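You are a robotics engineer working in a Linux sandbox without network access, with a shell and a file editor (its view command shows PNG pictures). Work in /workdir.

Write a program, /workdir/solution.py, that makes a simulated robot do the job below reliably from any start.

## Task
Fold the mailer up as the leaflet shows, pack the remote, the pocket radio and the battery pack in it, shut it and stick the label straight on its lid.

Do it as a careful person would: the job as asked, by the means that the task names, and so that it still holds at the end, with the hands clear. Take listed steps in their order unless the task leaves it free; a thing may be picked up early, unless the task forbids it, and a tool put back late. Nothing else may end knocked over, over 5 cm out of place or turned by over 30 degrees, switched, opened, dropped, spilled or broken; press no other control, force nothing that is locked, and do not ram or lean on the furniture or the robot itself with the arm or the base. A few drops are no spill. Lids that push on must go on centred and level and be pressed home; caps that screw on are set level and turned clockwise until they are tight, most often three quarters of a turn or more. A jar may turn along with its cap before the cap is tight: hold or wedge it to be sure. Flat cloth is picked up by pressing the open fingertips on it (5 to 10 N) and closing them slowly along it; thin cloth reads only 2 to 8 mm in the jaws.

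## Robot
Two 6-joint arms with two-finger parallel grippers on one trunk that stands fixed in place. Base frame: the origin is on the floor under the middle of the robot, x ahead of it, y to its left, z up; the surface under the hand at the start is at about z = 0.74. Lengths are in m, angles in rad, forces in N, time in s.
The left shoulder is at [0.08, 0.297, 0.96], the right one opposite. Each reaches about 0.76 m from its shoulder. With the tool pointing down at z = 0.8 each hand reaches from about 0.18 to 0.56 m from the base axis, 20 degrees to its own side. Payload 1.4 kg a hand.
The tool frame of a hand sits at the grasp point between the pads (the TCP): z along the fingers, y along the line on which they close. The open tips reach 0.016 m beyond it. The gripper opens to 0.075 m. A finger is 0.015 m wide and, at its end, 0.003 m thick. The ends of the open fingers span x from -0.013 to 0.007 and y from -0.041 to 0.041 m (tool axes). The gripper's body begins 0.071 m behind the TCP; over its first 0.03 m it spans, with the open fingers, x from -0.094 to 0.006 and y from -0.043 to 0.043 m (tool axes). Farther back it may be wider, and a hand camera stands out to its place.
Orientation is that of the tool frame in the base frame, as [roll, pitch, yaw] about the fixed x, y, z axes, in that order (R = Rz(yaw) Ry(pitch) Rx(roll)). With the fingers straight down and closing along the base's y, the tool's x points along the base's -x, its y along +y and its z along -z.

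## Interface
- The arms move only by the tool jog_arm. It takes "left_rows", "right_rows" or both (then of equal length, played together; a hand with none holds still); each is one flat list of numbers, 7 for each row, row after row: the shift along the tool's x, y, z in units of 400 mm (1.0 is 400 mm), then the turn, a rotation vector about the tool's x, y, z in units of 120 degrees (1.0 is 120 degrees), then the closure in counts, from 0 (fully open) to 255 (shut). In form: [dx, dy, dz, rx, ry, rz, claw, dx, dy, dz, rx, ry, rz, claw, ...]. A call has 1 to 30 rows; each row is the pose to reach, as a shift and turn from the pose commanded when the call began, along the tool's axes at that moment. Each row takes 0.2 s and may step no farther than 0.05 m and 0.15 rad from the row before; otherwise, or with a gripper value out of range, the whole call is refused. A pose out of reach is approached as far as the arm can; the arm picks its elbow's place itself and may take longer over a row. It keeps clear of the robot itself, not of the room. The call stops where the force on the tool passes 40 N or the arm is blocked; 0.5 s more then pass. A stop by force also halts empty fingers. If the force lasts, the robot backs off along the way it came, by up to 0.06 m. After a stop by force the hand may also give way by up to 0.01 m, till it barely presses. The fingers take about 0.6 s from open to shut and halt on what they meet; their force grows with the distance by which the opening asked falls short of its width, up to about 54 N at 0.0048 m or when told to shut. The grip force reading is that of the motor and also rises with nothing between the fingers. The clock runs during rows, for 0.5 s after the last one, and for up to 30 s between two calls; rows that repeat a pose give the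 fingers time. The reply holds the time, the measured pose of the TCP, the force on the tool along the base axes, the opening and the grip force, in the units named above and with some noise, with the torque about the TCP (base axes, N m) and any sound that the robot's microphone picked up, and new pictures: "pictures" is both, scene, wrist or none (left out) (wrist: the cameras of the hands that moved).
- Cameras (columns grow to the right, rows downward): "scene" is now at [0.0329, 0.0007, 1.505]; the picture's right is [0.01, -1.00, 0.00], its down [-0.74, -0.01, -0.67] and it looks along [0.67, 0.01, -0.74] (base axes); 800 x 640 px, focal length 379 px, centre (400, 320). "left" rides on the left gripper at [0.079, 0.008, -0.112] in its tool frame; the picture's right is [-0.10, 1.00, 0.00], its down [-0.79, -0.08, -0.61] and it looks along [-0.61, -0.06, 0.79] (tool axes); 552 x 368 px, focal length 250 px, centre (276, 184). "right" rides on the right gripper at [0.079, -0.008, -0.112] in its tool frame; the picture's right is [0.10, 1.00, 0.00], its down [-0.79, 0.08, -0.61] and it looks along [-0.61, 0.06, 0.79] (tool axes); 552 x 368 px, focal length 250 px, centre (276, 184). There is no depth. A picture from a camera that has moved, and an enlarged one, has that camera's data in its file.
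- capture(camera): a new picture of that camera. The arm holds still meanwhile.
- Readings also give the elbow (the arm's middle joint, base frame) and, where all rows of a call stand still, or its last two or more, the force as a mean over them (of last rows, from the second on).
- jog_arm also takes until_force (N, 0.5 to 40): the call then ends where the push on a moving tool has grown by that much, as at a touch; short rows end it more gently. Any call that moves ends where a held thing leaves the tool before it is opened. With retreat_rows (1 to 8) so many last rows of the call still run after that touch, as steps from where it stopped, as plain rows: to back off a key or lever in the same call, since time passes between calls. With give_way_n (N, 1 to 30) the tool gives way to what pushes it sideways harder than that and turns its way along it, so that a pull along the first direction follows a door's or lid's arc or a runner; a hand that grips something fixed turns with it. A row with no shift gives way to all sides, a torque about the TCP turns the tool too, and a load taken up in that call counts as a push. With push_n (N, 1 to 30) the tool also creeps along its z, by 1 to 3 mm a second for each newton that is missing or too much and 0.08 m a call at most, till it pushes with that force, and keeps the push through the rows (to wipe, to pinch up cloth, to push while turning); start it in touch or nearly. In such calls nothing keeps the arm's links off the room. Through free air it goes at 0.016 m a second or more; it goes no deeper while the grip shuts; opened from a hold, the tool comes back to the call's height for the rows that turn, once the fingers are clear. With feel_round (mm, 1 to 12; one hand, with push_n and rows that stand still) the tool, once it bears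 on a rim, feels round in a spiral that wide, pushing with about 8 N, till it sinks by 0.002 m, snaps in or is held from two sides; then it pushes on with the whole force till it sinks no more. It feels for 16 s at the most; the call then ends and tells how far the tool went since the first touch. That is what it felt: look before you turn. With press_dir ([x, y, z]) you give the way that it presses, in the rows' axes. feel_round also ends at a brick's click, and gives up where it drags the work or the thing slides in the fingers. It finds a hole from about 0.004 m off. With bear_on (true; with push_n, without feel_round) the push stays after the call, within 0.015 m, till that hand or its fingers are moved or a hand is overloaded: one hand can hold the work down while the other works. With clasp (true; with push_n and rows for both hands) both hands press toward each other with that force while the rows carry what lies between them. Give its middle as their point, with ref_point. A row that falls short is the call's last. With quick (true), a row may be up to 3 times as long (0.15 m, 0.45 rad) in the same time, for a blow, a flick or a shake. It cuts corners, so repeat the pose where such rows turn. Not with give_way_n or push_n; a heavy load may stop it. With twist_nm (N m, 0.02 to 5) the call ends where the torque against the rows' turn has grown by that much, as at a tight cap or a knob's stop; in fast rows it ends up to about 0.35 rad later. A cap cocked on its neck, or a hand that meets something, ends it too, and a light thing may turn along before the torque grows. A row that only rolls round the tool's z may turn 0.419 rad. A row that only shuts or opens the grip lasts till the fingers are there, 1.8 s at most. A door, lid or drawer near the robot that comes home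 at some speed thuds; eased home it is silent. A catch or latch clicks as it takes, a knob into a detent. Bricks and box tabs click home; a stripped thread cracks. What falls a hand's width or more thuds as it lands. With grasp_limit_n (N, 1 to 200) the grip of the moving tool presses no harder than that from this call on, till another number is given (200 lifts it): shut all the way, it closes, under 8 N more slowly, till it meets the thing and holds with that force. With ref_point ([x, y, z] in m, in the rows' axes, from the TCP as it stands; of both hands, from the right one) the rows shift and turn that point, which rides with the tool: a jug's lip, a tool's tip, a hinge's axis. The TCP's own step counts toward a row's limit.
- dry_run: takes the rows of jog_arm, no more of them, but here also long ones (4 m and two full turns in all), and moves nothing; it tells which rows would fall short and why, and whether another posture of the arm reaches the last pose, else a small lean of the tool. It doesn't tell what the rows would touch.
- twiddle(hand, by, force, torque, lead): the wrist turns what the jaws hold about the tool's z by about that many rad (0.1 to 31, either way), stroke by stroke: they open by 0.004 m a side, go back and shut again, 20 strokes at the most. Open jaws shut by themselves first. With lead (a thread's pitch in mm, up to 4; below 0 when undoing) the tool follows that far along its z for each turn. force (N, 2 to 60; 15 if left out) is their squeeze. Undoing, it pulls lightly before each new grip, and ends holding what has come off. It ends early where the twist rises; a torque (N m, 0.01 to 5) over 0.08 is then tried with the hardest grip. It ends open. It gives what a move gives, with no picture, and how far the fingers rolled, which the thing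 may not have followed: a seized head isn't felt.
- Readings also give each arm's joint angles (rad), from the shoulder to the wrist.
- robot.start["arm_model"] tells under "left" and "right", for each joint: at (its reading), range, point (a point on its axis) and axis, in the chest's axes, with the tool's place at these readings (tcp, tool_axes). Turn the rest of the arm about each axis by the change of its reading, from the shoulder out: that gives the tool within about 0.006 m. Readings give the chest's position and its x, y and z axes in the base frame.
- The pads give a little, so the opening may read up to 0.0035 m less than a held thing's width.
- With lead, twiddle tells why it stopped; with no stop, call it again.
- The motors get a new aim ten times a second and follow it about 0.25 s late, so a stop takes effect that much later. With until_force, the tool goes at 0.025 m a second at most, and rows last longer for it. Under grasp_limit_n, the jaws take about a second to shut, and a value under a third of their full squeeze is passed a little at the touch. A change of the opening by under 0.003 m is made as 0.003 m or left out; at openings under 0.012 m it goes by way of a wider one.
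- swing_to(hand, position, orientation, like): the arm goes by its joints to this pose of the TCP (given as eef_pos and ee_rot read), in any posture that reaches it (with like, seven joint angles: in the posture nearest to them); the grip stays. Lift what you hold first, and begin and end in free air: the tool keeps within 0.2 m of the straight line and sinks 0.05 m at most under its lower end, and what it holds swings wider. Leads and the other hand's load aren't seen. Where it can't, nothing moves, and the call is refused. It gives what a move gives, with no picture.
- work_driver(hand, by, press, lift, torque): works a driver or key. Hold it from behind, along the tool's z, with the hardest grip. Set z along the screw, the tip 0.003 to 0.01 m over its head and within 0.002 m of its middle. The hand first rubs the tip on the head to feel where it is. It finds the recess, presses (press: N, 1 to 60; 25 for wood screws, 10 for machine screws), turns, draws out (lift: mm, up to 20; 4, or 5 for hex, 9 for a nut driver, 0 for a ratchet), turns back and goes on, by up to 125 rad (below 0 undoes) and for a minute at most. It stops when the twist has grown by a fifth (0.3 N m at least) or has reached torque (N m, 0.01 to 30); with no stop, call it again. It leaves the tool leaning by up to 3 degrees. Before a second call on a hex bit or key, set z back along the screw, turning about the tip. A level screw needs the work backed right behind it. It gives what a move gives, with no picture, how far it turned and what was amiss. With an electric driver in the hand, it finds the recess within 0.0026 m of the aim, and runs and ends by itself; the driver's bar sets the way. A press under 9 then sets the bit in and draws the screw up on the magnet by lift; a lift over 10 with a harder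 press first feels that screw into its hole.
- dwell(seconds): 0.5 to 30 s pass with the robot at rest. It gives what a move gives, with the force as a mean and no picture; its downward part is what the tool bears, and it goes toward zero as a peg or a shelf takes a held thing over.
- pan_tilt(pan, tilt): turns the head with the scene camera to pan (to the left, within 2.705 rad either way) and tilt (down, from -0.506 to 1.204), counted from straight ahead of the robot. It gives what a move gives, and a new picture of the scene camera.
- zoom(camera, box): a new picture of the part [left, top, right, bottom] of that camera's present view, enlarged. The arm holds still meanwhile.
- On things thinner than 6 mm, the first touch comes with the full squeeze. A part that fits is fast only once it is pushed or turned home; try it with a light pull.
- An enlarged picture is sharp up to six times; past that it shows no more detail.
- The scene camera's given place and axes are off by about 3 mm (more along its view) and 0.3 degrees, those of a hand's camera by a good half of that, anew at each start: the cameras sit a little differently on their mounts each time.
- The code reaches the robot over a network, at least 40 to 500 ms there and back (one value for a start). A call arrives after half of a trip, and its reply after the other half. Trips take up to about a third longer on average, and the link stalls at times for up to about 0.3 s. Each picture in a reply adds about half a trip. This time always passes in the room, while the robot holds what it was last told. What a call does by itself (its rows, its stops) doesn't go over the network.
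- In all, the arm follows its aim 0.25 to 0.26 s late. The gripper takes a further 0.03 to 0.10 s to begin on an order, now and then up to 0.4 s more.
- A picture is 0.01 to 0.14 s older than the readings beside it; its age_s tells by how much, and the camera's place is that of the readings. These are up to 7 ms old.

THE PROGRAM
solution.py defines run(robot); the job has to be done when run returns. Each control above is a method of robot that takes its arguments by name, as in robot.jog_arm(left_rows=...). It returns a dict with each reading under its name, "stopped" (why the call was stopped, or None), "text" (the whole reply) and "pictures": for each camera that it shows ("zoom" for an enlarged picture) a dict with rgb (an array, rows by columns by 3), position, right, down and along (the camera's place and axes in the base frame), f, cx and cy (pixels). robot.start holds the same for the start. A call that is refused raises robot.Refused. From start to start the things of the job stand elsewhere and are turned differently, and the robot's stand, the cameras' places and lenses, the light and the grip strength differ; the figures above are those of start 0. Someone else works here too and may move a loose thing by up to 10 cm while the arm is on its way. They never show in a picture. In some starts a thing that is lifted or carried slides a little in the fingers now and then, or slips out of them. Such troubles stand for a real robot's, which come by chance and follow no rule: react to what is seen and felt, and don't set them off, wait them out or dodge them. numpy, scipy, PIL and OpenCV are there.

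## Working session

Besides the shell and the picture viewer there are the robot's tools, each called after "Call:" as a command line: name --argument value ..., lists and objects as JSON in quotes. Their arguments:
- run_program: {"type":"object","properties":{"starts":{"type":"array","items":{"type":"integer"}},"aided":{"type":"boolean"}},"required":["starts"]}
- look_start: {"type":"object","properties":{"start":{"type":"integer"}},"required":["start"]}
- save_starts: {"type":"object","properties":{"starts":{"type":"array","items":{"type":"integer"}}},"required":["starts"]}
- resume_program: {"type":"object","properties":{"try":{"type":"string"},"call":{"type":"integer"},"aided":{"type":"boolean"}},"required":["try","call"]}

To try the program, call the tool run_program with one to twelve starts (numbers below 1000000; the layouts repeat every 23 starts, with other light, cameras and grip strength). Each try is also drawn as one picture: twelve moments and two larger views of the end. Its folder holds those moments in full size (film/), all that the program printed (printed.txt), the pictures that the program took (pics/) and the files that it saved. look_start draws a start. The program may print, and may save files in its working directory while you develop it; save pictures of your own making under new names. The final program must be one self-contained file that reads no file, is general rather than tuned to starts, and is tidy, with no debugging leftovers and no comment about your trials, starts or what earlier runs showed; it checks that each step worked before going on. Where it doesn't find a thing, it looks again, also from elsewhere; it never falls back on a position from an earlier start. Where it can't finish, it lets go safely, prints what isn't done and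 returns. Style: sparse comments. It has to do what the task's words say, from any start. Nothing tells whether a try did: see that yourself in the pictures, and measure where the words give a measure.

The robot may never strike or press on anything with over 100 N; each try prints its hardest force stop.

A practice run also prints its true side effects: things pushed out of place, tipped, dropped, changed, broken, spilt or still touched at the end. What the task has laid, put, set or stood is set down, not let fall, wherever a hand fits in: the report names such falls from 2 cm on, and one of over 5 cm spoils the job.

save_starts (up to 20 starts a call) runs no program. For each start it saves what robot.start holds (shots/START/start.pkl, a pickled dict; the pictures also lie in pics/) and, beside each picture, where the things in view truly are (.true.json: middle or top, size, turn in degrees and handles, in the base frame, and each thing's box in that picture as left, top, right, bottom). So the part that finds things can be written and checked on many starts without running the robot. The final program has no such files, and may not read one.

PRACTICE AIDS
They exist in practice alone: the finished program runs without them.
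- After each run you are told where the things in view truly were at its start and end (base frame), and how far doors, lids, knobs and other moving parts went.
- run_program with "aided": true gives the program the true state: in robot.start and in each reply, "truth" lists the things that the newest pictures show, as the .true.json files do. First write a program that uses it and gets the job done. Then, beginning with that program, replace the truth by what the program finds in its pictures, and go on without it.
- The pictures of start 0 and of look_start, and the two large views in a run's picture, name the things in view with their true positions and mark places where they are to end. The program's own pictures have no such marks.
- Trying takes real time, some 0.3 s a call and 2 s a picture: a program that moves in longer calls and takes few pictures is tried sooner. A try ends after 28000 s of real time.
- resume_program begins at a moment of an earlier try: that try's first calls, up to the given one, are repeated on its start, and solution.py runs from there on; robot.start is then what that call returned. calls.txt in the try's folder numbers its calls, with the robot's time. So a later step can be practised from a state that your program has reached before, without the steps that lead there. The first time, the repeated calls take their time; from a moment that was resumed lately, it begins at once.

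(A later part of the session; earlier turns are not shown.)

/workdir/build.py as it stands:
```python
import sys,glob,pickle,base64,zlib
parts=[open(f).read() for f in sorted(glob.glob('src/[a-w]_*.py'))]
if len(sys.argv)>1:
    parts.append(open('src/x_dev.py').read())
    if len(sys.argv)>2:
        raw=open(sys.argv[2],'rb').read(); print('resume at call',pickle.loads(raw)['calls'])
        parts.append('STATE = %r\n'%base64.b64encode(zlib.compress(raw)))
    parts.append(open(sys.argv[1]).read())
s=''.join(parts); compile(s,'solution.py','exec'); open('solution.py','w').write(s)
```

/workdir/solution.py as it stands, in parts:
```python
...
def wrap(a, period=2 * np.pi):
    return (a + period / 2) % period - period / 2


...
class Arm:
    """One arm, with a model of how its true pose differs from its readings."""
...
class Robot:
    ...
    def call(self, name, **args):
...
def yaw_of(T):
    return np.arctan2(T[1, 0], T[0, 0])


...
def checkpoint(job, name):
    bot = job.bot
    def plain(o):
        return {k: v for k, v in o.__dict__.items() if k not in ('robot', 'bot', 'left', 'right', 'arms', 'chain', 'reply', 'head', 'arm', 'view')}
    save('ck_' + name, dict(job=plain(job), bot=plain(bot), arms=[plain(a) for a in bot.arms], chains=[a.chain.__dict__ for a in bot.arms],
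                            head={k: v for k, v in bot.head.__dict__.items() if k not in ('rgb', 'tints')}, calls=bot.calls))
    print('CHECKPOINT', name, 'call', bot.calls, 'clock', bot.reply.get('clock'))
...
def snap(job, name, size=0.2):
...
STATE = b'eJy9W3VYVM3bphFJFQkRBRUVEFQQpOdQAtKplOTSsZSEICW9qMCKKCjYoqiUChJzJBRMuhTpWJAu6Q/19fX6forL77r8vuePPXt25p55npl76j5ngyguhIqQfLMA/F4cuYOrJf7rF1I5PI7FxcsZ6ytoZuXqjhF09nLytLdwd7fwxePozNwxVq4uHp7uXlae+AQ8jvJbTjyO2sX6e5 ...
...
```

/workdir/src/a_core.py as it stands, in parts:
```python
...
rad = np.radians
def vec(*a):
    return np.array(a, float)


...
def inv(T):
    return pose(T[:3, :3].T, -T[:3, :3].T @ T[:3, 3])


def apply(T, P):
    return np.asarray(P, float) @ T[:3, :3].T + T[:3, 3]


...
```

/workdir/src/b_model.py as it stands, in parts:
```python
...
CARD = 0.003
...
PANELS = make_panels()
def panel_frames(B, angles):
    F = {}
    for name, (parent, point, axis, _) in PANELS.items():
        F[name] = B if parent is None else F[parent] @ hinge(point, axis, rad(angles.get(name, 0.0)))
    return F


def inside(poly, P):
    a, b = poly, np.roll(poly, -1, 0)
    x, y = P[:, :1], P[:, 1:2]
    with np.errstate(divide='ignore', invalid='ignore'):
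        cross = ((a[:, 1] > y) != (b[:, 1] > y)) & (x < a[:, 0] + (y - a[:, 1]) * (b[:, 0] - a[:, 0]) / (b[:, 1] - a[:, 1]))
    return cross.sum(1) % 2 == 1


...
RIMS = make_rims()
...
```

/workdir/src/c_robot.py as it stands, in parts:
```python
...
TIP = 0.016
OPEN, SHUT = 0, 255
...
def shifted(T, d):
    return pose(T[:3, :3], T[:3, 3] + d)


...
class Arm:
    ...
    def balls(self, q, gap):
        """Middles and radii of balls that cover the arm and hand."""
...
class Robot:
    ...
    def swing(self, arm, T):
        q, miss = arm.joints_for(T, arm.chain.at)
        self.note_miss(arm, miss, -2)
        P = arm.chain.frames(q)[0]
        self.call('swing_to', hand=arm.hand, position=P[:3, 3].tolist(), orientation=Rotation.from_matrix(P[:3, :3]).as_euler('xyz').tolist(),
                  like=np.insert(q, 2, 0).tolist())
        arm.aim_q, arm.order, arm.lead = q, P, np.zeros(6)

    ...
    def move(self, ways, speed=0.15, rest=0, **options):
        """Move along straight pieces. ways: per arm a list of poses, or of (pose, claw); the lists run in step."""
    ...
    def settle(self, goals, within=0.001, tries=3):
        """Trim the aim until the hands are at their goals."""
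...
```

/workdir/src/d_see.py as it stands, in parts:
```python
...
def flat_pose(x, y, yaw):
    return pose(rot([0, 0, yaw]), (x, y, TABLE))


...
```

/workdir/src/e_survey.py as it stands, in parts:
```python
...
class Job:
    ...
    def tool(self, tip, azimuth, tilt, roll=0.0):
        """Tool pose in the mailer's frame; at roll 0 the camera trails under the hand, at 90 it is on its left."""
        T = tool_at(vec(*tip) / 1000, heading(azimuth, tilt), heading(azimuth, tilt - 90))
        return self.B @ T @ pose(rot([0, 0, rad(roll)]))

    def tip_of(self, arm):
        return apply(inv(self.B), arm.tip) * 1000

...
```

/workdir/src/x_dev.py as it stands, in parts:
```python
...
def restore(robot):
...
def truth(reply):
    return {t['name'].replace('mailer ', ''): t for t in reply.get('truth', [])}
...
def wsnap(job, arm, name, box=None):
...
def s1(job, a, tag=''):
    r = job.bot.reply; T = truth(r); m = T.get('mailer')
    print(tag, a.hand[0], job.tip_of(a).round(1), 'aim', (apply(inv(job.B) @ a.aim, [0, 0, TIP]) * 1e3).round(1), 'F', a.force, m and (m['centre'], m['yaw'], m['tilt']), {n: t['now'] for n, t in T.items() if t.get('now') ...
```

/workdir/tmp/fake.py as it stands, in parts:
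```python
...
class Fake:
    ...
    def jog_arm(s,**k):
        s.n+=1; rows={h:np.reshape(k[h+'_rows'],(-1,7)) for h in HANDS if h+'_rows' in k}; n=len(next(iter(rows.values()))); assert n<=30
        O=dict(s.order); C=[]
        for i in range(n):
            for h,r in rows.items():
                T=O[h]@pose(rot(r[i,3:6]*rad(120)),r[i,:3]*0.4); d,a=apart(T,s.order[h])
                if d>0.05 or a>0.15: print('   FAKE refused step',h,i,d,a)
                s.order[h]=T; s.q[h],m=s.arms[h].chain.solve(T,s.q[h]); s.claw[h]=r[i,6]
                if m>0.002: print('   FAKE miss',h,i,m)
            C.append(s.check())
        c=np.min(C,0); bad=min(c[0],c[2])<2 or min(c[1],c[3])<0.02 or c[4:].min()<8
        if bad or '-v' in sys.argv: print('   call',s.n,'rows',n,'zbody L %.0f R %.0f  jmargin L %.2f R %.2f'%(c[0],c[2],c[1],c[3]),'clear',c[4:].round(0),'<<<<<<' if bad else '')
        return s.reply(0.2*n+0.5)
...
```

```bash
cd /workdir && cat >> src/x_dev.py <<'E'
def true_B(reply):
    T = truth(reply); m = T.get('mailer')
    if not m: return None
    yaw = rad(m['yaw'])
    return flat_pose(m['centre'][0], m['centre'][1], yaw)
def follow(job):
    """move job.B by what the truth has moved since the first call"""
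    now = true_B(job.bot.reply)
    if now is None: return
    if not hasattr(job, 'B_link'): job.B_link = job.B @ inv(now)
    job.B = job.B_link @ now
def finger_pose(job, T, gap, toward):
    """shift T so that the pad on the `toward` (box frame) side has its tip where the shut tip was"""
    s = np.sign(T[:3, 1] @ (job.B[:3, :3] @ vec(*toward)))
    return shifted(T, -s * gap / 2 * T[:3, 1])
E
cat > tmp/e8.py <<'E'
def run(robot):
    job=restore(robot)
    bot,L,R=job.bot,job.left,job.right
    hold=lambda z: job.tool((50,0,z),175,38,0)
    bot.swing(R,hold(50)); follow(job); bot.move({R:(hold(12),SHUT)})
    bot.move({R:hold(-20)},speed=0.05); s1(job,R,'hold')
    first=True
    for name,t,roll,claw,lead in (('pad18',18,-90,OPEN,0),('side12',12,-90,SHUT,3),('edge',2,180,SHUT,6.5),('pad45',45,-90,OPEN,0)):
        follow(job)
        az=0
        def g(x,z):
            T=job.tool((x-lead,0,z),az,t,roll)
            if claw==OPEN: T=finger_pose(job,T,0.075,(-1,0,-1))
            return T
        def say(tag):
            off=apply(inv(job.B),apply(g(0,0),[0,0,TIP]))*1e3; r=bot.reply; T=truth(r); m=T.get('mailer')
            print(tag,(job.tip_of(L)-off).round(1),'F',L.force,m and (m['centre'],m['yaw']),{n:t['now'] for n,t in T.items() if t.get('now')},r['stopped'] or '')
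        print(name)
        try:
            if first: bot.swing(L,g(-246,50)); first=False
            bot.move({L:[(g(-246,40),claw),g(-246,8)]})
        except Trouble as e: print(e); continue
        bot.settle({L:g(-245,8)})
        bot.move({L:g(-245,-2)},speed=0.03); say('down')
        bot.move({L:g(-243,1)},speed=0.03); say('light')
        bot.move({L:g(-229,1)},speed=0.03); say('push')
        for x,z in ((-228,3),(-227,5),(-226,8),(-225,12),(-224,18)):
            bot.move({L:g(x,z)},speed=0.03); say(z)
        wsnap(job,L,name+' up')
        bot.move({L:g(-260,22)}); say('off')
        T=truth(bot.reply)
        if T.get('left outer wall',{}).get('now',0)>1:
            bot.move({L:[g(-260,50),g(-215,50),g(-215,1),g(-215,30)]})
E
python3 build.py tmp/e8.py runs/006_start5/ck_ready.pkl && python3 tmp/fake.py 2>&1 | cut -c1-200 | grep -v "F \["
```

```text
resume at call 21
   call 22 swing [269.43   0.1   70.13   0.16 473.59  95.99]
   call 24 rows 4 zbody L 269 R -3  jmargin L 0.10 R 0.87 clear [469. 107.] <<<<<<
pad18
   call 25 swing [ 77.01   0.1   -2.78   0.88 196.45  70.74]
   call 26 rows 3 zbody L 32 R -3  jmargin L 0.95 R 0.88 clear [197.  50.] <<<<<<
   call 27 rows 1 zbody L 36 R -3  jmargin L 1.00 R 0.88 clear [195.  54.] <<<<<<
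   call 28 rows 1 zbody L 35 R -3  jmargin L 0.98 R 0.88 clear [196.  51.] <<<<<<
   call 29 rows 1 zbody L 35 R -3  jmargin L 0.99 R 0.88 clear [195.  54.] <<<<<<
   call 30 rows 2 zbody L 22 R -3  jmargin L 0.97 R 0.88 clear [196.  48.] <<<<<<
   call 31 rows 1 zbody L 30 R -3  jmargin L 0.98 R 0.88 clear [193.  51.] <<<<<<
   call 32 rows 3 zbody L 27 R -3  jmargin L 0.99 R 0.88 clear [180.  52.] <<<<<<
   call 33 rows 1 zbody L 31 R -3  jmargin L 1.01 R 0.88 clear [178.  54.] <<<<<<
   call 34 rows 1 zbody L 34 R -3  jmargin L 1.01 R 0.88 clear [177.  55.] <<<<<<
   call 35 rows 1 zbody L 37 R -3  jmargin L 1.02 R 0.88 clear [176.  56.] <<<<<<
   call 36 rows 1 zbody L 42 R -3  jmargin L 1.02 R 0.88 clear [175.  57.] <<<<<<
   call 37 rows 2 zbody L 45 R -3  jmargin L 1.03 R 0.88 clear [174.  58.] <<<<<<
SNAP 0 pad18 up
   TRUE None {}
   call 39 rows 2 zbody L 48 R -3  jmargin L 0.97 R 0.88 clear [194.  54.] <<<<<<
side12
   call 40 rows 3 zbody L 34 R -3  jmargin L 0.92 R 0.88 clear [248.  45.] <<<<<<
   call 41 rows 1 zbody L 37 R -3  jmargin L 0.98 R 0.88 clear [244.  49.] <<<<<<
   call 42 rows 1 zbody L 36 R -3  jmargin L 0.96 R 0.88 clear [246.  46.] <<<<<<
   call 43 rows 1 zbody L 37 R -3  jmargin L 0.97 R 0.88 clear [245.  49.] <<<<<<
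   call 44 rows 2 zbody L 24 R -3  jmargin L 0.95 R 0.88 clear [246.  44.] <<<<<<
   call 45 rows 1 zbody L 31 R -3  jmargin L 0.96 R 0.88 clear [243.  47.] <<<<<<
   call 46 rows 3 zbody L 29 R -3  jmargin L 0.97 R 0.88 clear [229.  48.] <<<<<<
   call 47 rows 1 zbody L 33 R -3  jmargin L 0.99 R 0.88 clear [228.  50.] <<<<<<
   call 48 rows 1 zbody L 36 R -3  jmargin L 0.99 R 0.88 clear [227.  51.] <<<<<<
   call 49 rows 1 zbody L 39 R -3  jmargin L 0.99 R 0.88 clear [226.  51.] <<<<<<
   call 50 rows 1 zbody L 43 R -3  jmargin L 1.00 R 0.88 clear [225.  52.] <<<<<<
   call 51 rows 2 zbody L 46 R -3  jmargin L 1.00 R 0.88 clear [224.  53.] <<<<<<
SNAP 1 side12 up
   TRUE None {}
   call 53 rows 2 zbody L 50 R -3  jmargin L 0.95 R 0.88 clear [245.  47.] <<<<<<
edge
   call 54 rows 17 zbody L 35 R -3  jmargin L 0.19 R 0.88 clear [178.  49.] <<<<<<
   call 55 rows 1 zbody L 39 R -3  jmargin L 0.19 R 0.88 clear [178.  98.] <<<<<<
   call 56 rows 1 zbody L 37 R -3  jmargin L 0.18 R 0.88 clear [178.  94.] <<<<<<
   call 57 rows 1 zbody L 38 R -3  jmargin L 0.18 R 0.88 clear [177.  98.] <<<<<<
   call 58 rows 2 zbody L 25 R -3  jmargin L 0.18 R 0.88 clear [176.  93.] <<<<<<
   call 59 rows 1 zbody L 32 R -3  jmargin L 0.18 R 0.88 clear [174.  97.] <<<<<<
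   call 60 rows 3 zbody L 30 R -3  jmargin L 0.13 R 0.88 clear [160.  98.] <<<<<<
   call 61 rows 1 zbody L 34 R -3  jmargin L 0.13 R 0.88 clear [160. 100.] <<<<<<
   call 62 rows 1 zbody L 37 R -3  jmargin L 0.13 R 0.88 clear [160. 100.] <<<<<<
   call 63 rows 1 zbody L 40 R -3  jmargin L 0.12 R 0.88 clear [159. 100.] <<<<<<
   call 64 rows 1 zbody L 44 R -3  jmargin L 0.12 R 0.88 clear [159. 101.] <<<<<<
   call 65 rows 2 zbody L 47 R -3  jmargin L 0.12 R 0.88 clear [160. 101.] <<<<<<
SNAP 2 edge up
   TRUE None {}
   call 67 rows 2 zbody L 50 R -3  jmargin L 0.18 R 0.88 clear [179.  92.] <<<<<<
pad45
   call 68 rows 18 zbody L 22 R -3  jmargin L 0.35 R 0.88 clear [199.  39.] <<<<<<
   call 69 rows 1 zbody L 25 R -3  jmargin L 0.76 R 0.88 clear [218.  43.] <<<<<<
   call 70 rows 1 zbody L 24 R -3  jmargin L 0.76 R 0.88 clear [218.  40.] <<<<<<
   call 71 rows 1 zbody L 24 R -3  jmargin L 0.76 R 0.88 clear [218.  43.] <<<<<<
   call 72 rows 2 zbody L 12 R -3  jmargin L 0.76 R 0.88 clear [218.  39.] <<<<<<
   call 73 rows 1 zbody L 19 R -3  jmargin L 0.76 R 0.88 clear [216.  40.] <<<<<<
   call 74 rows 3 zbody L 18 R -3  jmargin L 0.76 R 0.88 clear [202.  41.] <<<<<<
   call 75 rows 1 zbody L 20 R -3  jmargin L 0.77 R 0.88 clear [201.  42.] <<<<<<
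   call 76 rows 1 zbody L 22 R -3  jmargin L 0.77 R 0.88 clear [200.  42.] <<<<<<
   call 77 rows 1 zbody L 25 R -3  jmargin L 0.78 R 0.88 clear [199.  42.] <<<<<<
   call 78 rows 1 zbody L 29 R -3  jmargin L 0.78 R 0.88 clear [197.  43.] <<<<<<
   call 79 rows 2 zbody L 33 R -3  jmargin L 0.78 R 0.88 clear [195.  44.] <<<<<<
SNAP 3 pad45 up
   TRUE None {}
   call 81 rows 2 zbody L 39 R -3  jmargin L 0.75 R 0.88 clear [213.  42.] <<<<<<
sim time 72.30000000000001
```

```bash
cd /workdir && sed -i 's/bad=min(c\[0\],c\[2\])<2 or/bad=min(c[0],c[2])<-8 or/' tmp/fake.py && python3 build.py tmp/e8.py runs/006_start5/ck_ready.pkl
```

```text
resume at call 21
```

Call:
resume_program --try "006_start5" --call 21 --aided true

```text
start 5: the program ran to its end; ended at 123 s after 56 calls; force stops 0; side effects: parcel is still touched; picture: runs/010_start5/film.png
truly, at the start (base frame, m): mailer middle [0.365, -0.052, 0.741], turned -82.0 degrees; remote middle [0.586, 0.256, 0.748], turned 99.0 degrees; mailer inside top [0.369, -0.051, 0.743], turned -82.0 degrees; pocket radio middle [0.322, 0.414, 0.749], turned 83.0 degrees; battery pack middle [0.488, 0.218, 0.748], turned -44.0 degrees; label middle [0.594, -0.294, 0.815], turned -107.0 degrees; mailer front wall middle [0.27, -0.065, 0.741], turned to 0.0 degrees (shut 90.0, open 0.0); mailer right front ear middle [0.289, -0.192, 0.741], turned to -0.0 degrees (shut 90.0, open 0.0); mailer right outer wall middle [0.384, -0.186, 0.741], turned to 0.0 degrees (shut 90.0, open 0.0); mailer back wall middle [0.461, -0.038, 0.741], turned to -0.0 degrees (shut 90.0, open 0.0); mailer right wall top middle [0.389, -0.222, 0.741], turned to 0.0 degrees (shut 90.0, open 0.0); mailer left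 front ear middle [0.253, 0.062, 0.741], turned to -0.0 degrees (shut 90.0, open 0.0); mailer left outer wall middle [0.346, 0.083, 0.741], turned to 0.0 degrees (shut 90.0, open 0.0); mailer right back ear middle [0.477, -0.166, 0.741], turned to 0.0 degrees (shut 90.0, open 0.0); mailer right inner wall middle [0.394, -0.257, 0.741], turned to 0.0 degrees (shut 90.0, open 0.0); mailer left wall top middle [0.341, 0.119, 0.741], turned to 0.0 degrees (shut 90.0, open 0.0)
truly, at the end (base frame, m): mailer middle [0.369, -0.046, 0.741], turned -82.0 degrees; remote middle [0.586, 0.256, 0.748], turned 99.0 degrees; mailer inside top [0.373, -0.046, 0.743], turned -82.0 degrees; pocket radio middle [0.322, 0.414, 0.749], turned 83.0 degrees; battery pack middle [0.488, 0.218, 0.748], turned -44.0 degrees; label middle [0.594, -0.294, 0.815], turned -107.0 degrees; mailer left inner wall middle [0.34, 0.159, 0.743], turned to 1.0 degrees (shut 90.0, open 0.0); mailer right outer wall middle [0.388, -0.181, 0.742], turned to 0.0 degrees (shut 90.0, open 0.0); mailer left wall top middle [0.345, 0.124, 0.742], turned to 0.8 degrees (shut 90.0, open 0.0); mailer right wall top middle [0.393, -0.216, 0.742], turned to -0.0 degrees (shut 90.0, open 0.0); mailer front wall middle [0.273, -0.06, 0.742], turned to 0.1 degrees (shut 90.0, open 0.0); mailer back wall middle [0.464, -0.033, 0.741], turned to 0.0 degrees (shut 90.0, open 0.0); mailer right front ear middle [0.292, -0.187, 0.742], turned to 0.0 degrees (shut 90.0, open 0.0); mailer right back ear middle [0.481, -0.16, 0.742], turned to 0.0 degrees (shut 90.0, open 0.0); mailer left outer wall middle [0.35, 0.088, 0.742], turned to 0.1 degrees (shut 90.0, open 0.0); mailer right inner wall middle [0.398, -0.251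, 0.742], turned to -0.0 degrees (shut 90.0, open 0.0)
truly, parts that move: mailer front wall turns from 90 (shut) to 0 (open) degrees: 0 at the start, 0 to 0.1 on the way, 0.1 at the end; mailer right front ear turns from 90 (shut) to 0 (open) degrees: -0 at the start, -0 to -0 on the way, 0 at the end; mailer right outer wall turns from 90 (shut) to 0 (open) degrees: 0 at the start, 0 to 0 on the way, 0 at the end; mailer back wall turns from 90 (shut) to 0 (open) degrees: -0 at the start, -0 to -0 on the way, 0 at the end; mailer right wall top turns from 90 (shut) to 0 (open) degrees: 0 at the start, 0 to 0 on the way, -0 at the end; mailer left front ear turns from 90 (shut) to 0 (open) degrees: -0 at the start, -0 to -0 on the way, -0 at the end; mailer left outer wall turns from 90 (shut) to 0 (open) degrees: 0 at the start, 0 to 5.9 on the way, 0.1 at the end; mailer right back ear turns from 90 (shut) to 0 (open) degrees: 0 at the start, 0 to 0 on the way, 0 at the end
ll': 0.1} 
8 [-237.5   -0.4    4.4] F [-0.1  3.8 -1. ] ([0.368, -0.047, 0.741], -82.0) {'left inner wall': 0.5, 'left wall top': 0.6, 'left outer wall': 1.5, 'front wall': 0.1} 
12 [-231.    -4.4   10. ] F [-1.1  1.1 -1.5] ([0.368, -0.047, 0.741], -82.0) {'left inner wall': 0.5, 'left wall top': 0.6, 'left outer wall': 0.5, 'front wall': 0.1} 
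18 [-225.3    2.7   17.8] F [-0.4  0.5 -1.1] ([0.368, -0.047, 0.741], -82.0) {'left inner wall': 0.5, 'left wall top': 0.6, 'left outer wall': 0.5, 'front wall': 0.1} 
SNAP 2 edge up
   TRUE ([0.368, -0.047, 0.741], -82.0, 0) {'left inner wall': 0.5, 'left wall top': 0.6, 'left outer wall': 0.5, 'front wall': 0.1}
off [-260.4   -0.8   20.8] F [ 1.7 -0.3 -1.2] ([0.368, -0.047, 0.741], -82.0) {'left inner wall': 0.5, 'left wall top': 0.6, 'front wall': 0.1, 'left outer wall': 0.5} 
pad45
down [-245.2   -0.7    2.1] F [-2.   0.8  5.4] ([0.368, -0.046, 0.741], -82.0) {'left inner wall': 0.5, 'left wall top': 0.6, 'left outer wall': 0.5, 'front wall': 0.1} 
light [-243.    -0.6    2.7] F [ 4.4  2.1 -2.7] ([0.369, -0.046, 0.741], -82.0) {'left inner wall': 0.5, 'left wall top': 0.6, 'left outer wall': 0.5, 'front wall': 0.1} 
push [-235.     0.6    1.7] F [-2.9  4.9  3.3] ([0.369, -0.046, 0.741], -82.0) {'left inner wall': 0.6, 'left wall top': 0.7, 'left outer wall': 1.4, 'front wall': 0.1} 
3 [-233.3    0.5    1.7] F [2.7 3.6 0.4] ([0.369, -0.046, 0.741], -82.0) {'left inner wall': 0.7, 'left wall top': 0.9, 'left outer wall': 2.0, 'front wall': 0.1} 
5 [-232.3    0.     1.6] F [ 2.1  2.3 -1.5] ([0.369, -0.046, 0.741], -82.0) {'left inner wall': 0.8, 'left wall top': 1.0, 'left outer wall': 2.3, 'front wall': 0.1} 
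8 [-230.2   -0.9    3.6] F [ 1.4  2.9 -4.1] ([0.369, -0.046, 0.741], -82.0) {'left inner wall': 1.4, 'left wall top': 1.7, 'left outer wall': 3.3, 'front wall': 0.1} 
12 [-229.4   -1.1    6.7] F [ 0.   0.9 -2.1] ([0.369, -0.046, 0.741], -82.0) {'left inner wall': 1.8, 'left wall top': 2.1, 'left outer wall': 4.5, 'front wall': 0.1} 
18 [-228.8   -1.    12.2] F [-0.6  1.6 -2.5] ([0.369, -0.046, 0.741], -82.0) {'left inner wall': 2.6, 'left wall top': 3.0, 'left outer wall': 5.9, 'front wall': 0.1} 
SNAP 3 pad45 up
   TRUE ([0.369, -0.046, 0.741], -82.0, 0) {'left inner wall': 2.6, 'left wall top': 3.0, 'left outer wall': 5.9, 'front wall': 0.1}
off [-260.7    0.5   20.1] F [-1.3 -1.6 -3.5] ([0.369, -0.046, 0.741], -82.0) {'left inner wall': 1.0, 'left wall top': 0.8, 'front wall': 0.1, 'left outer wall': 0.1}
```

```bash
cd /workdir; cut -c1-220 runs/010_start5/printed.txt | head -40
```

```text
hold r [46.9  1.1  5. ] aim [ 50.  -0. -20.] F [-5.5 -7.4 20.7] ([0.367, -0.048, 0.741], -82.0, 0) {'front wall': 0.1}
pad18
down [-246.1   -0.4    0.4] F [ 1.2 -0.3  7.3] ([0.368, -0.048, 0.741], -82.0) {'front wall': 0.1} 
light [-242.9   -0.3    2.4] F [ 3.  -0.1 -1. ] ([0.368, -0.048, 0.741], -82.0) {'front wall': 0.1} 
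push [-237.2   -0.3   -0.2] F [-1.8  4.   3.4] ([0.368, -0.048, 0.741], -82.0) {'front wall': 0.1} 
3 [-236.6   -0.1    1.1] F [ 3.6  2.5 -1. ] ([0.368, -0.048, 0.741], -82.0) {'left outer wall': 0.7, 'front wall': 0.1} 
5 [-236.6   -0.2    1. ] F [ 1.7  2.9 -1.3] ([0.368, -0.048, 0.741], -82.0) {'left outer wall': 0.8, 'front wall': 0.1} 
8 [-236.3   -0.5    3.9] F [ 0.7  3.8 -3.7] ([0.368, -0.048, 0.741], -82.0) {'left inner wall': 0.2, 'left wall top': 0.4, 'left outer wall': 1.6, 'front wall': 0.1} 
12 [-236.6   -0.3    8. ] F [ 2.6  3.2 -2. ] ([0.368, -0.048, 0.741], -82.0) {'left inner wall': 1.0, 'left wall top': 1.2, 'left outer wall': 2.7, 'front wall': 0.1} 
18 [-235.8   -0.6   13.2] F [-0.9  2.8 -0.9] ([0.368, -0.048, 0.741], -82.0) {'left inner wall': 2.1, 'left wall top': 2.4, 'left outer wall': 3.9, 'front wall': 0.1} 
SNAP 0 pad18 up
   TRUE ([0.368, -0.048, 0.741], -82.0, 0) {'left inner wall': 2.1, 'left wall top': 2.4, 'left outer wall': 3.9, 'front wall': 0.1}
off [-261.3   -0.3   21.3] F [ 3.  -0.8 -1.4] ([0.368, -0.048, 0.741], -82.0) {'left inner wall': 1.0, 'left wall top': 0.9, 'front wall': 0.1} 
side12
down [-245.    -1.1   -0.3] F [-5.5  1.2  5.2] ([0.368, -0.047, 0.741], -82.0) {'left inner wall': 1.0, 'left wall top': 0.9, 'front wall': 0.1} 
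light [-242.8   -0.5    1.4] F [-1.7  0.5 -1.1] ([0.368, -0.047, 0.741], -82.0) {'left inner wall': 1.0, 'left wall top': 0.9, 'front wall': 0.1} 
push [-236.9    0.3    0.1] F [-2.3  3.5  3. ] ([0.368, -0.047, 0.741], -82.0) {'left inner wall': 0.2, 'left wall top': 0.1, 'front wall': 0.1} 
3 [-236.7    0.4    1.4] F [-2.2  3.3  0.1] ([0.368, -0.047, 0.741], -82.0) {'left inner wall': 0.2, 'left wall top': 0.1, 'left outer wall': 0.6, 'front wall': 0.1} 
5 [-236.8    0.5    2.4] F [ 2.2  2.6 -3.5] ([0.368, -0.047, 0.741], -82.0) {'left inner wall': 0.2, 'left wall top': 0.1, 'left outer wall': 0.9, 'front wall': 0.1} 
8 [-236.7    0.5    5.1] F [-0.1  2.1 -1.1] ([0.368, -0.047, 0.741], -82.0) {'left inner wall': 0.3, 'left wall top': 0.5, 'left outer wall': 1.9, 'front wall': 0.1} 
12 [-236.3    0.3    8.7] F [ 0.1  3.2 -1.9] ([0.368, -0.047, 0.741], -82.0) {'left inner wall': 0.9, 'left wall top': 1.1, 'left outer wall': 2.8, 'front wall': 0.1} 
18 [-235.9    0.4   15.4] F [-4.6  3.4  0.5] ([0.368, -0.047, 0.741], -82.0) {'left inner wall': 2.2, 'left wall top': 2.6, 'left outer wall': 4.3, 'front wall': 0.1} 
SNAP 1 side12 up
   TRUE ([0.368, -0.047, 0.741], -82.0, 0) {'left inner wall': 2.2, 'left wall top': 2.6, 'left outer wall': 4.3, 'front wall': 0.1}
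off [-261.3   -0.2   20.8] F [ 1.  -1.2 -0.3] ([0.368, -0.047, 0.741], -82.0) {'left inner wall': 1.0, 'left wall top': 0.9, 'front wall': 0.1} 
edge
down [-245.3   -1.    -0.6] F [0.3 0.8 6.4] ([0.368, -0.047, 0.741], -82.0) {'left inner wall': 1.0, 'left wall top': 0.9, 'front wall': 0.1} 
light [-244.6   -0.2    0.5] F [ 4.8 -1.6 -3.7] ([0.368, -0.047, 0.741], -82.0) {'left inner wall': 1.0, 'left wall top': 0.9, 'front wall': 0.1} 
push [-237.8   -0.5   -0.5] F [-2.3  3.9  2. ] ([0.368, -0.047, 0.741], -82.0) {'left inner wall': 0.5, 'left wall top': 0.3, 'front wall': 0.1} 
3 [-237.9   -0.4   -0.1] F [ 0.2  3.1 -0.8] ([0.368, -0.047, 0.741], -82.0) {'left inner wall': 0.5, 'left wall top': 0.3, 'left outer wall': 0.1, 'front wall': 0.1} 
5 [-237.9   -0.5    1. ] F [-0.4  3.3 -1.6] ([0.368, -0.047, 0.741], -82.0) {'left inner wall': 0.5, 'left wall top': 0.3, 'left outer wall': 0.6, 'front wall': 0.1} 
8 [-237.5   -0.4    4.4] F [-0.1  3.8 -1. ] ([0.368, -0.047, 0.741], -82.0) {'left inner wall': 0.5, 'left wall top': 0.6, 'left outer wall': 1.5, 'front wall': 0.1} 
12 [-231.    -4.4   10. ] F [-1.1  1.1 -1.5] ([0.368, -0.047, 0.741], -82.0) {'left inner wall': 0.5, 'left wall top': 0.6, 'left outer wall': 0.5, 'front wall': 0.1} 
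18 [-225.3    2.7   17.8] F [-0.4  0.5 -1.1] ([0.368, -0.047, 0.741], -82.0) {'left inner wall': 0.5, 'left wall top': 0.6, 'left outer wall': 0.5, 'front wall': 0.1} 
SNAP 2 edge up
   TRUE ([0.368, -0.047, 0.741], -82.0, 0) {'left inner wall': 0.5, 'left wall top': 0.6, 'left outer wall': 0.5, 'front wall': 0.1}
off [-260.4   -0.8   20.8] F [ 1.7 -0.3 -1.2] ([0.368, -0.047, 0.741], -82.0) {'left inner wall': 0.5, 'left wall top': 0.6, 'front wall': 0.1, 'left outer wall': 0.5} 
pad45
down [-245.2   -0.7    2.1] F [-2.   0.8  5.4] ([0.368, -0.046, 0.741], -82.0) {'left inner wall': 0.5, 'left wall top': 0.6, 'left outer wall': 0.5, 'front wall': 0.1} 
light [-243.    -0.6    2.7] F [ 4.4  2.1 -2.7] ([0.369, -0.046, 0.741], -82.0) {'left inner wall': 0.5, 'left wall top': 0.6, 'left outer wall': 0.5, 'front wall': 0.1} 
```

```bash
cd /workdir
cat >> src/b_model.py <<'E'


def gap_to_panels(balls, B, angles, names=PANELS):
    """Least distance from the balls to each of the named panels."""
    F, gaps = panel_frames(B, angles), {}
    for name in names:
        Q = apply(inv(F[name]), balls[:, :3])
        across = np.linalg.norm(Q[:, None, :2] - RIMS[name][0][:, :2], axis=2).min(1) * ~inside(PANELS[name][3], Q[:, :2])
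        gaps[name] = (np.hypot(across, Q[:, 2] - CARD / 2) - balls[:, 3]).min() - CARD / 2
    return gaps
E
cat > tmp/e9.py <<'E'
def slide(job,arm,goal):
    bot=job.bot
    spin=np.degrees(wrap(yaw_of(goal)-yaw_of(job.B)))
    P=lambda z: job.tool((0,20,z),90,0,0)
    bot.swing(arm,P(50)); follow(job); bot.move({arm:(P(10),OPEN)}); bot.move({arm:P(-7)},speed=0.05); s1(job,arm,'press')
    D=goal@inv(job.B)
    bot.move({arm:D@P(-7)},speed=0.06); s1(job,arm,'slid')
    bot.move({arm:D@P(40)}); follow(job); s1(job,arm,'up'); print(job.B[:3,3],np.degrees(yaw_of(job.B)))
def run(robot):
    job=restore(robot)
    bot,L,R=job.bot,job.left,job.right
    slide(job,R,flat_pose(0.40,0.0,-np.pi/2))
    if not truth(bot.reply): job.B=flat_pose(0.40,0.0,-np.pi/2)
    hold=lambda z: job.tool((60,10,z),180,40,0)
    bot.move({R:[(hold(50),SHUT),hold(12)]})
    bot.move({R:hold(-15)},speed=0.05); s1(job,R,'hold'); follow(job)
    def f(a,r,dz=0):
        T=job.tool((-65,-64-r*np.cos(rad(a))-3,r*np.sin(rad(a))+dz),90,10,-90)
        return T
    bot.swing(L,f(0,72,50)); bot.move({L:(f(0,72,8),SHUT)}); bot.settle({L:f(0,72,8)})
    bot.move({L:f(0,72,-2)},speed=0.03); s1(job,L,'down')
    bot.move({L:[f(0,70,1),f(0,55,1)]},speed=0.03); s1(job,L,'push')
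    rr=lambda a: np.interp(a,[0,45,90],[55,55,45])
    for a in (5,10,20,30,45,60):
        bot.move({L:f(a,rr(a))},speed=0.04); s1(job,L,a)
    a0=60
    for top in (75,100,120,140):
        bot.move({L:[f(a,rr(a)) for a in np.arange(a0,top+1,5)]},speed=0.08); s1(job,L,f'top {top}')
        now=truth(bot.reply).get('front wall',{}).get('now',top)
        a0=max(15,top-65)
        bot.move({L:[f(a,rr(top)) for a in np.arange(top,a0-1,-5)]},speed=0.1); s1(job,L,'back')
        bot.call('dwell',seconds=2); s1(job,L,'2 s')
    bot.call('dwell',seconds=15); s1(job,L,'17 s')
    bot.move({L:f(50,60,70)}); snap(job,'front'); checkpoint(job,'front')
E
python3 build.py tmp/e9.py runs/006_start5/ck_ready.pkl && python3 tmp/fake.py 2>&1 | cut -c1-200 | grep -v "F \["
```

```text
resume at call 21
   call 22 swing [269.43   0.1   81.     0.16 420.92 106.55]
[ 0.3679 -0.0511  0.74  ] -81.75170160019398
sim time 13.799999999999999
Traceback (most recent call last):
  File "/workdir/tmp/fake.py", line 52, in <module>
    try: G['run'](f)
         ~~~~~~~~^^^
  File "<string>", line 812, in run
  File "<string>", line 377, in swing
  File "<string>", line 453, in note_miss
Trouble: a pose is out of the left arm's reach (-2, 0.060)
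```

```bash
cd /workdir && sed -i 's/,90,10,-90)/,90,10,90)/' tmp/e9.py && python3 build.py tmp/e9.py runs/006_start5/ck_ready.pkl && python3 tmp/fake.py -v 2>&1 | cut -c1-200 | grep -v "F \["
```

```text
resume at call 21
   call 22 swing [269.43   0.1   81.     0.16 420.92 106.55]
   call 23 rows 2 zbody L 269 R 37  jmargin L 0.10 R 0.66 clear [422. 105.] 
   call 24 rows 2 zbody L 269 R 20  jmargin L 0.10 R 0.73 clear [422. 104.] 
   call 25 rows 5 zbody L 269 R 22  jmargin L 0.10 R 0.54 clear [420. 107.] 
   call 26 rows 2 zbody L 269 R 51  jmargin L 0.10 R 0.41 clear [415. 107.] 
[ 0.3679 -0.0511  0.74  ] -81.75170160019398
   call 27 rows 18 zbody L 269 R 28  jmargin L 0.10 R 0.52 clear [415. 107.] 
   call 28 rows 3 zbody L 269 R 1  jmargin L 0.10 R 0.95 clear [460. 107.] 
   call 29 swing [72.63  0.1   1.13  0.95 68.53  8.08]
   call 30 rows 2 zbody L 34 R 1  jmargin L 0.97 R 0.95 clear [77. 19.] 
   call 31 rows 1 zbody L 38 R 1  jmargin L 0.99 R 0.95 clear [73. 22.] 
   call 32 rows 1 zbody L 37 R 1  jmargin L 0.97 R 0.95 clear [77. 20.] 
   call 33 rows 1 zbody L 37 R 1  jmargin L 0.99 R 0.95 clear [74. 22.] 
   call 34 rows 2 zbody L 24 R 1  jmargin L 0.96 R 0.95 clear [77. 19.] 
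   call 35 rows 4 zbody L 29 R 1  jmargin L 0.98 R 0.95 clear [60. 24.] 
   call 36 rows 1 zbody L 36 R 1  jmargin L 1.02 R 0.95 clear [58. 39.] 
   call 37 rows 1 zbody L 41 R 1  jmargin L 1.03 R 0.95 clear [57. 40.] 
   call 38 rows 2 zbody L 46 R 1  jmargin L 1.00 R 0.95 clear [56. 41.] 
   call 39 rows 2 zbody L 55 R 1  jmargin L 0.97 R 0.95 clear [54. 44.] 
   call 40 rows 2 zbody L 65 R 1  jmargin L 0.92 R 0.95 clear [51. 51.] 
   call 41 rows 2 zbody L 72 R 1  jmargin L 0.89 R 0.95 clear [42. 61.] 
   call 42 rows 4 zbody L 73 R 1  jmargin L 0.87 R 0.95 clear [34. 68.] 
   call 43 rows 13 zbody L 39 R 1  jmargin L 0.87 R 0.95 clear [34. 44.] 
   call 45 rows 18 zbody L 44 R 1  jmargin L 0.86 R 0.95 clear [23. 39.] 
   call 46 rows 14 zbody L 52 R 1  jmargin L 0.86 R 0.95 clear [23. 54.] 
   call 48 rows 18 zbody L 62 R 1  jmargin L 0.85 R 0.95 clear [15. 46.] 
   call 49 rows 14 zbody L 67 R 1  jmargin L 0.85 R 0.95 clear [15. 66.] 
   call 51 rows 18 zbody L 57 R 1  jmargin L 0.85 R 0.95 clear [10. 61.] 
   call 52 rows 14 zbody L 57 R 1  jmargin L 0.85 R 0.95 clear [10. 80.] 
   call 55 rows 3 zbody L 98 R 1  jmargin L 0.64 R 0.95 clear [55. 75.] 
SNAP 0 front
   TRUE None {}
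CHECKPOINT front call 56 clock 85.09999999999998
sim time 85.09999999999998
```

Call:
resume_program --try "006_start5" --call 21 --aided true

```text
start 5: the program ran to its end; ended at 144 s after 33 calls; force stops 0; side effects: parcel is still touched; picture: runs/011_start5/film.png
truly, at the start (base frame, m): mailer middle [0.365, -0.052, 0.741], turned -82.0 degrees; remote middle [0.586, 0.256, 0.748], turned 99.0 degrees; mailer inside top [0.369, -0.051, 0.743], turned -82.0 degrees; pocket radio middle [0.322, 0.414, 0.749], turned 83.0 degrees; battery pack middle [0.488, 0.218, 0.748], turned -44.0 degrees; label middle [0.594, -0.294, 0.815], turned -107.0 degrees; mailer front wall middle [0.27, -0.065, 0.741], turned to 0.0 degrees (shut 90.0, open 0.0); mailer right front ear middle [0.289, -0.192, 0.741], turned to -0.0 degrees (shut 90.0, open 0.0); mailer right outer wall middle [0.384, -0.186, 0.741], turned to 0.0 degrees (shut 90.0, open 0.0); mailer back wall middle [0.461, -0.038, 0.741], turned to -0.0 degrees (shut 90.0, open 0.0); mailer right wall top middle [0.389, -0.222, 0.741], turned to 0.0 degrees (shut 90.0, open 0.0); mailer left front ear middle [0.253, 0.062, 0.741], turned to -0.0 degrees (shut 90.0, open 0.0); mailer left outer wall middle [0.346, 0.083, 0.741], turned to 0.0 degrees (shut 90.0, open 0.0); mailer right back ear middle [0.477, -0.166, 0.741], turned to 0.0 degrees (shut 90.0, open 0.0); mailer right inner wall middle [0.394, -0.257, 0.741], turned to 0.0 degrees (shut 90.0, open 0.0); mailer left wall top middle [0.341, 0.119, 0.741], turned to 0.0 degrees (shut 90.0, open 0.0)
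truly, at the end (base frame, m): mailer middle [0.387, -0.02, 0.741], turned -85.0 degrees; remote middle [0.586, 0.256, 0.748], turned 99.0 degrees; pocket radio middle [0.322, 0.414, 0.749], turned 83.0 degrees; battery pack middle [0.488, 0.218, 0.748], turned -44.0 degrees; label middle [0.594, -0.294, 0.815], turned -107.0 degrees; mailer right outer wall middle [0.398, -0.156, 0.742], turned to 0.0 degrees (shut 90.0, open 0.0); mailer right back ear middle [0.492, -0.141, 0.742], turned to 0.0 degrees (shut 90.0, open 0.0); mailer right wall top middle [0.401, -0.191, 0.742], turned to -0.0 degrees (shut 90.0, open 0.0); mailer back wall middle [0.484, -0.012, 0.741], turned to 0.0 degrees (shut 90.0, open 0.0); mailer right front ear middle [0.303, -0.156, 0.742], turned to 0.0 degrees (shut 90.0, open 0.0); mailer front wall middle [0.291, -0.028, 0.742], turned to 0.0 degrees (shut 90.0, open 0.0); mailer right inner wall middle [0.404, -0.227, 0.742], turned to -0.0 degrees (shut 90.0, open 0.0); mailer left front ear middle [0.282, 0.101, 0.742], turned to -0.0 degrees (shut 90.0, open 0.0); mailer left outer wall middle [0.376, 0.116, 0.741], turned to 0.0 degrees (shut 90.0, open 0.0); mailer right lid wing middle [0.589, -0.12, 0.742], turned to 0.0 degrees (shut 90.0, open 0.0); mailer lid middle [0.578, -0.005, 0.742], turned to -0.0 degrees (shut 90.0, open 0.0)
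truly, parts that move: mailer front wall turns from 90 (shut) to 0 (open) degrees: 0 at the start, 0 to 0.1 on the way, 0 at the end; mailer right front ear turns from 90 (shut) to 0 (open) degrees: -0 at the start, -0 to -0 on the way, 0 at the end; mailer right outer wall turns from 90 (shut) to 0 (open) degrees: 0 at the start, 0 to 0 on the way, 0 at the end; mailer back wall turns from 90 (shut) to 0 (open) degrees: -0 at the start, -0 to -0 on the way, 0 at the end; mailer right wall top turns from 90 (shut) to 0 (open) degrees: 0 at the start, 0 to 0 on the way, -0 at the end; mailer left front ear turns from 90 (shut) to 0 (open) degrees: -0 at the start, -0 to -0 on the way, -0 at the end; mailer left outer wall turns from 90 (shut) to 0 (open) degrees: 0 at the start, 0 to 0 on the way, 0 at the end; mailer right back ear turns from 90 (shut) to 0 (open) degrees: 0 at the start, 0 to 0 on the way, 0 at the end
15.] F [-4.6 -3.9 15. ] ([0.384, -0.023, 0.741], -85.0, 0) {'front wall': 0.1}
down l [ -65.2 -140.    -0.3] aim [ -65. -139.   -2.] F [-1.   1.2  4.7] ([0.384, -0.022, 0.741], -85.0, 0) {'front wall': 0.1}
push l [ -67.4 -127.6    0.1] aim [ -65. -122.    1.] F [-2.3  2.9  0.5] ([0.386, -0.021, 0.741], -85.0, 0) {}
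5 l [ -66.5 -123.7    3.8] aim [ -65.  -121.8    4.8] F [ 1.8 -5.4 -3.3] ([0.387, -0.021, 0.741], -85.0, 0) {}
10 l [ -63.7 -121.6    9.1] aim [ -65.  -121.2    9.6] F [-0.7 -0.7 -1.3] ([0.387, -0.021, 0.741], -85.0, 0) {}
20 l [ -64.  -118.9   18.5] aim [ -65.  -118.7   18.8] F [ 0.8 -4.9 -3.4] ([0.387, -0.021, 0.741], -85.0, 0) {}
30 l [ -64.2 -116.    27. ] aim [ -65.  -114.6   27.5] F [-1.2  0.7 -2.1] ([0.387, -0.021, 0.741], -85.0, 0) {}
45 l [ -64.5 -106.3   38.8] aim [ -65.1 -105.9   38.9] F [-3.1  3.1  0.1] ([0.387, -0.021, 0.741], -85.0, 0) {}
60 l [-64.  -92.2  45.6] aim [-65.1 -92.8  44.8] F [-0.7  1.7  0.3] ([0.387, -0.021, 0.741], -85.0, 0) {}
top 75 l [-65.1 -78.6  47.3] aim [-65.  -79.5  46.7] F [-1.7  1.5 -0.7] ([0.387, -0.021, 0.741], -85.0, 0) {}
back l [ -66.2 -116.    12.6] aim [ -65.  -113.7   12.5] F [ 1.9 -0.8 -0.1] ([0.387, -0.021, 0.741], -85.0, 0) {}
2 s l [ -66.4 -116.    12.5] aim [ -65.  -113.7   12.5] F [ 0.1 -0.5  0.3] ([0.387, -0.021, 0.741], -85.0, 0) {}
top 100 l [-65.  -58.6  43.5] aim [-65.  -59.2  44.3] F [-1.5  2.   0.9] ([0.387, -0.021, 0.741], -85.0, 0) {}
back l [ -66.8 -103.4   25.5] aim [ -65.  -103.9   25.8] F [0.7 0.1 1.3] ([0.387, -0.021, 0.741], -85.0, 0) {}
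2 s l [ -66.8 -103.4   25.5] aim [ -65.  -103.9   25.8] F [0.4 0.7 0.6] ([0.387, -0.021, 0.741], -85.0, 0) {}
top 120 l [-66.1 -44.6  39.3] aim [-65.  -44.5  39. ] F [-2.5  3.9 -0.2] ([0.387, -0.021, 0.741], -85.0, 0) {}
back l [-67.1 -92.8  36.8] aim [-65.  -92.8  36.9] F [ 0.9 -0.6  1.3] ([0.387, -0.02, 0.741], -85.0, 0) {}
2 s l [-67.  -92.7  37. ] aim [-65.  -92.8  36.9] F [ 1.  -1.3 -0.6] ([0.387, -0.02, 0.741], -85.0, 0) {}
top 140 l [-65.  -32.6  29.4] aim [-65.  -32.5  28.9] F [-2.1  1.4  0.7] ([0.387, -0.02, 0.741], -85.0, 0) {}
back l [-65.5 -79.6  42.5] aim [-65.  -78.6  43.5] F [ 1.3 -3.7 -0.1] ([0.387, -0.02, 0.741], -85.0, 0) {}
2 s l [-65.7 -79.6  42.4] aim [-65.  -78.6  43.5] F [ 1.2 -1.9 -0.2] ([0.387, -0.02, 0.741], -85.0, 0) {}
17 s l [-65.7 -79.9  42.5] aim [-65.  -78.6  43.5] F [ 1.4 -1.7 -0.6] ([0.387, -0.02, 0.741], -85.0, 0) {}
SNAP 0 front
   TRUE ([0.387, -0.02, 0.741], -85.0, 0) {}
CHECKPOINT front call 54 clock None
```

```bash
cd /workdir; cut -c1-200 runs/011_start5/printed.txt | head -20
```

```text
press r [-0.9 17.9  2.6] aim [ 0.  19.9 -7. ] F [-6.6 -5.6  7. ] ([0.365, -0.052, 0.741], -82.0, 0) {}
slid r [-38.5  50.    3.9] aim [-43.1  58.9  -7. ] F [-6.5 -5.8  4.1] ([0.382, -0.025, 0.741], -84.0, 0) {'front wall': 0.1}
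up r [-20.7  34.8  37.6] aim [-20.1  36.6  40. ] F [ 0.3 -0.1 -2.4] ([0.383, -0.025, 0.742], -84.0, 0) {'front wall': 0.1}
[ 0.3858 -0.024   0.74  ] -83.751701600194
hold r [56.6 11.   6. ] aim [ 60.  10. -15.] F [-4.6 -3.9 15. ] ([0.384, -0.023, 0.741], -85.0, 0) {'front wall': 0.1}
down l [ -65.2 -140.    -0.3] aim [ -65. -139.   -2.] F [-1.   1.2  4.7] ([0.384, -0.022, 0.741], -85.0, 0) {'front wall': 0.1}
push l [ -67.4 -127.6    0.1] aim [ -65. -122.    1.] F [-2.3  2.9  0.5] ([0.386, -0.021, 0.741], -85.0, 0) {}
5 l [ -66.5 -123.7    3.8] aim [ -65.  -121.8    4.8] F [ 1.8 -5.4 -3.3] ([0.387, -0.021, 0.741], -85.0, 0) {}
10 l [ -63.7 -121.6    9.1] aim [ -65.  -121.2    9.6] F [-0.7 -0.7 -1.3] ([0.387, -0.021, 0.741], -85.0, 0) {}
20 l [ -64.  -118.9   18.5] aim [ -65.  -118.7   18.8] F [ 0.8 -4.9 -3.4] ([0.387, -0.021, 0.741], -85.0, 0) {}
30 l [ -64.2 -116.    27. ] aim [ -65.  -114.6   27.5] F [-1.2  0.7 -2.1] ([0.387, -0.021, 0.741], -85.0, 0) {}
45 l [ -64.5 -106.3   38.8] aim [ -65.1 -105.9   38.9] F [-3.1  3.1  0.1] ([0.387, -0.021, 0.741], -85.0, 0) {}
60 l [-64.  -92.2  45.6] aim [-65.1 -92.8  44.8] F [-0.7  1.7  0.3] ([0.387, -0.021, 0.741], -85.0, 0) {}
top 75 l [-65.1 -78.6  47.3] aim [-65.  -79.5  46.7] F [-1.7  1.5 -0.7] ([0.387, -0.021, 0.741], -85.0, 0) {}
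back l [ -66.2 -116.    12.6] aim [ -65.  -113.7   12.5] F [ 1.9 -0.8 -0.1] ([0.387, -0.021, 0.741], -85.0, 0) {}
2 s l [ -66.4 -116.    12.5] aim [ -65.  -113.7   12.5] F [ 0.1 -0.5  0.3] ([0.387, -0.021, 0.741], -85.0, 0) {}
top 100 l [-65.  -58.6  43.5] aim [-65.  -59.2  44.3] F [-1.5  2.   0.9] ([0.387, -0.021, 0.741], -85.0, 0) {}
back l [ -66.8 -103.4   25.5] aim [ -65.  -103.9   25.8] F [0.7 0.1 1.3] ([0.387, -0.021, 0.741], -85.0, 0) {}
2 s l [ -66.8 -103.4   25.5] aim [ -65.  -103.9   25.8] F [0.4 0.7 0.6] ([0.387, -0.021, 0.741], -85.0, 0) {}
top 120 l [-66.1 -44.6  39.3] aim [-65.  -44.5  39. ] F [-2.5  3.9 -0.2] ([0.387, -0.021, 0.741], -85.0, 0) {}
```

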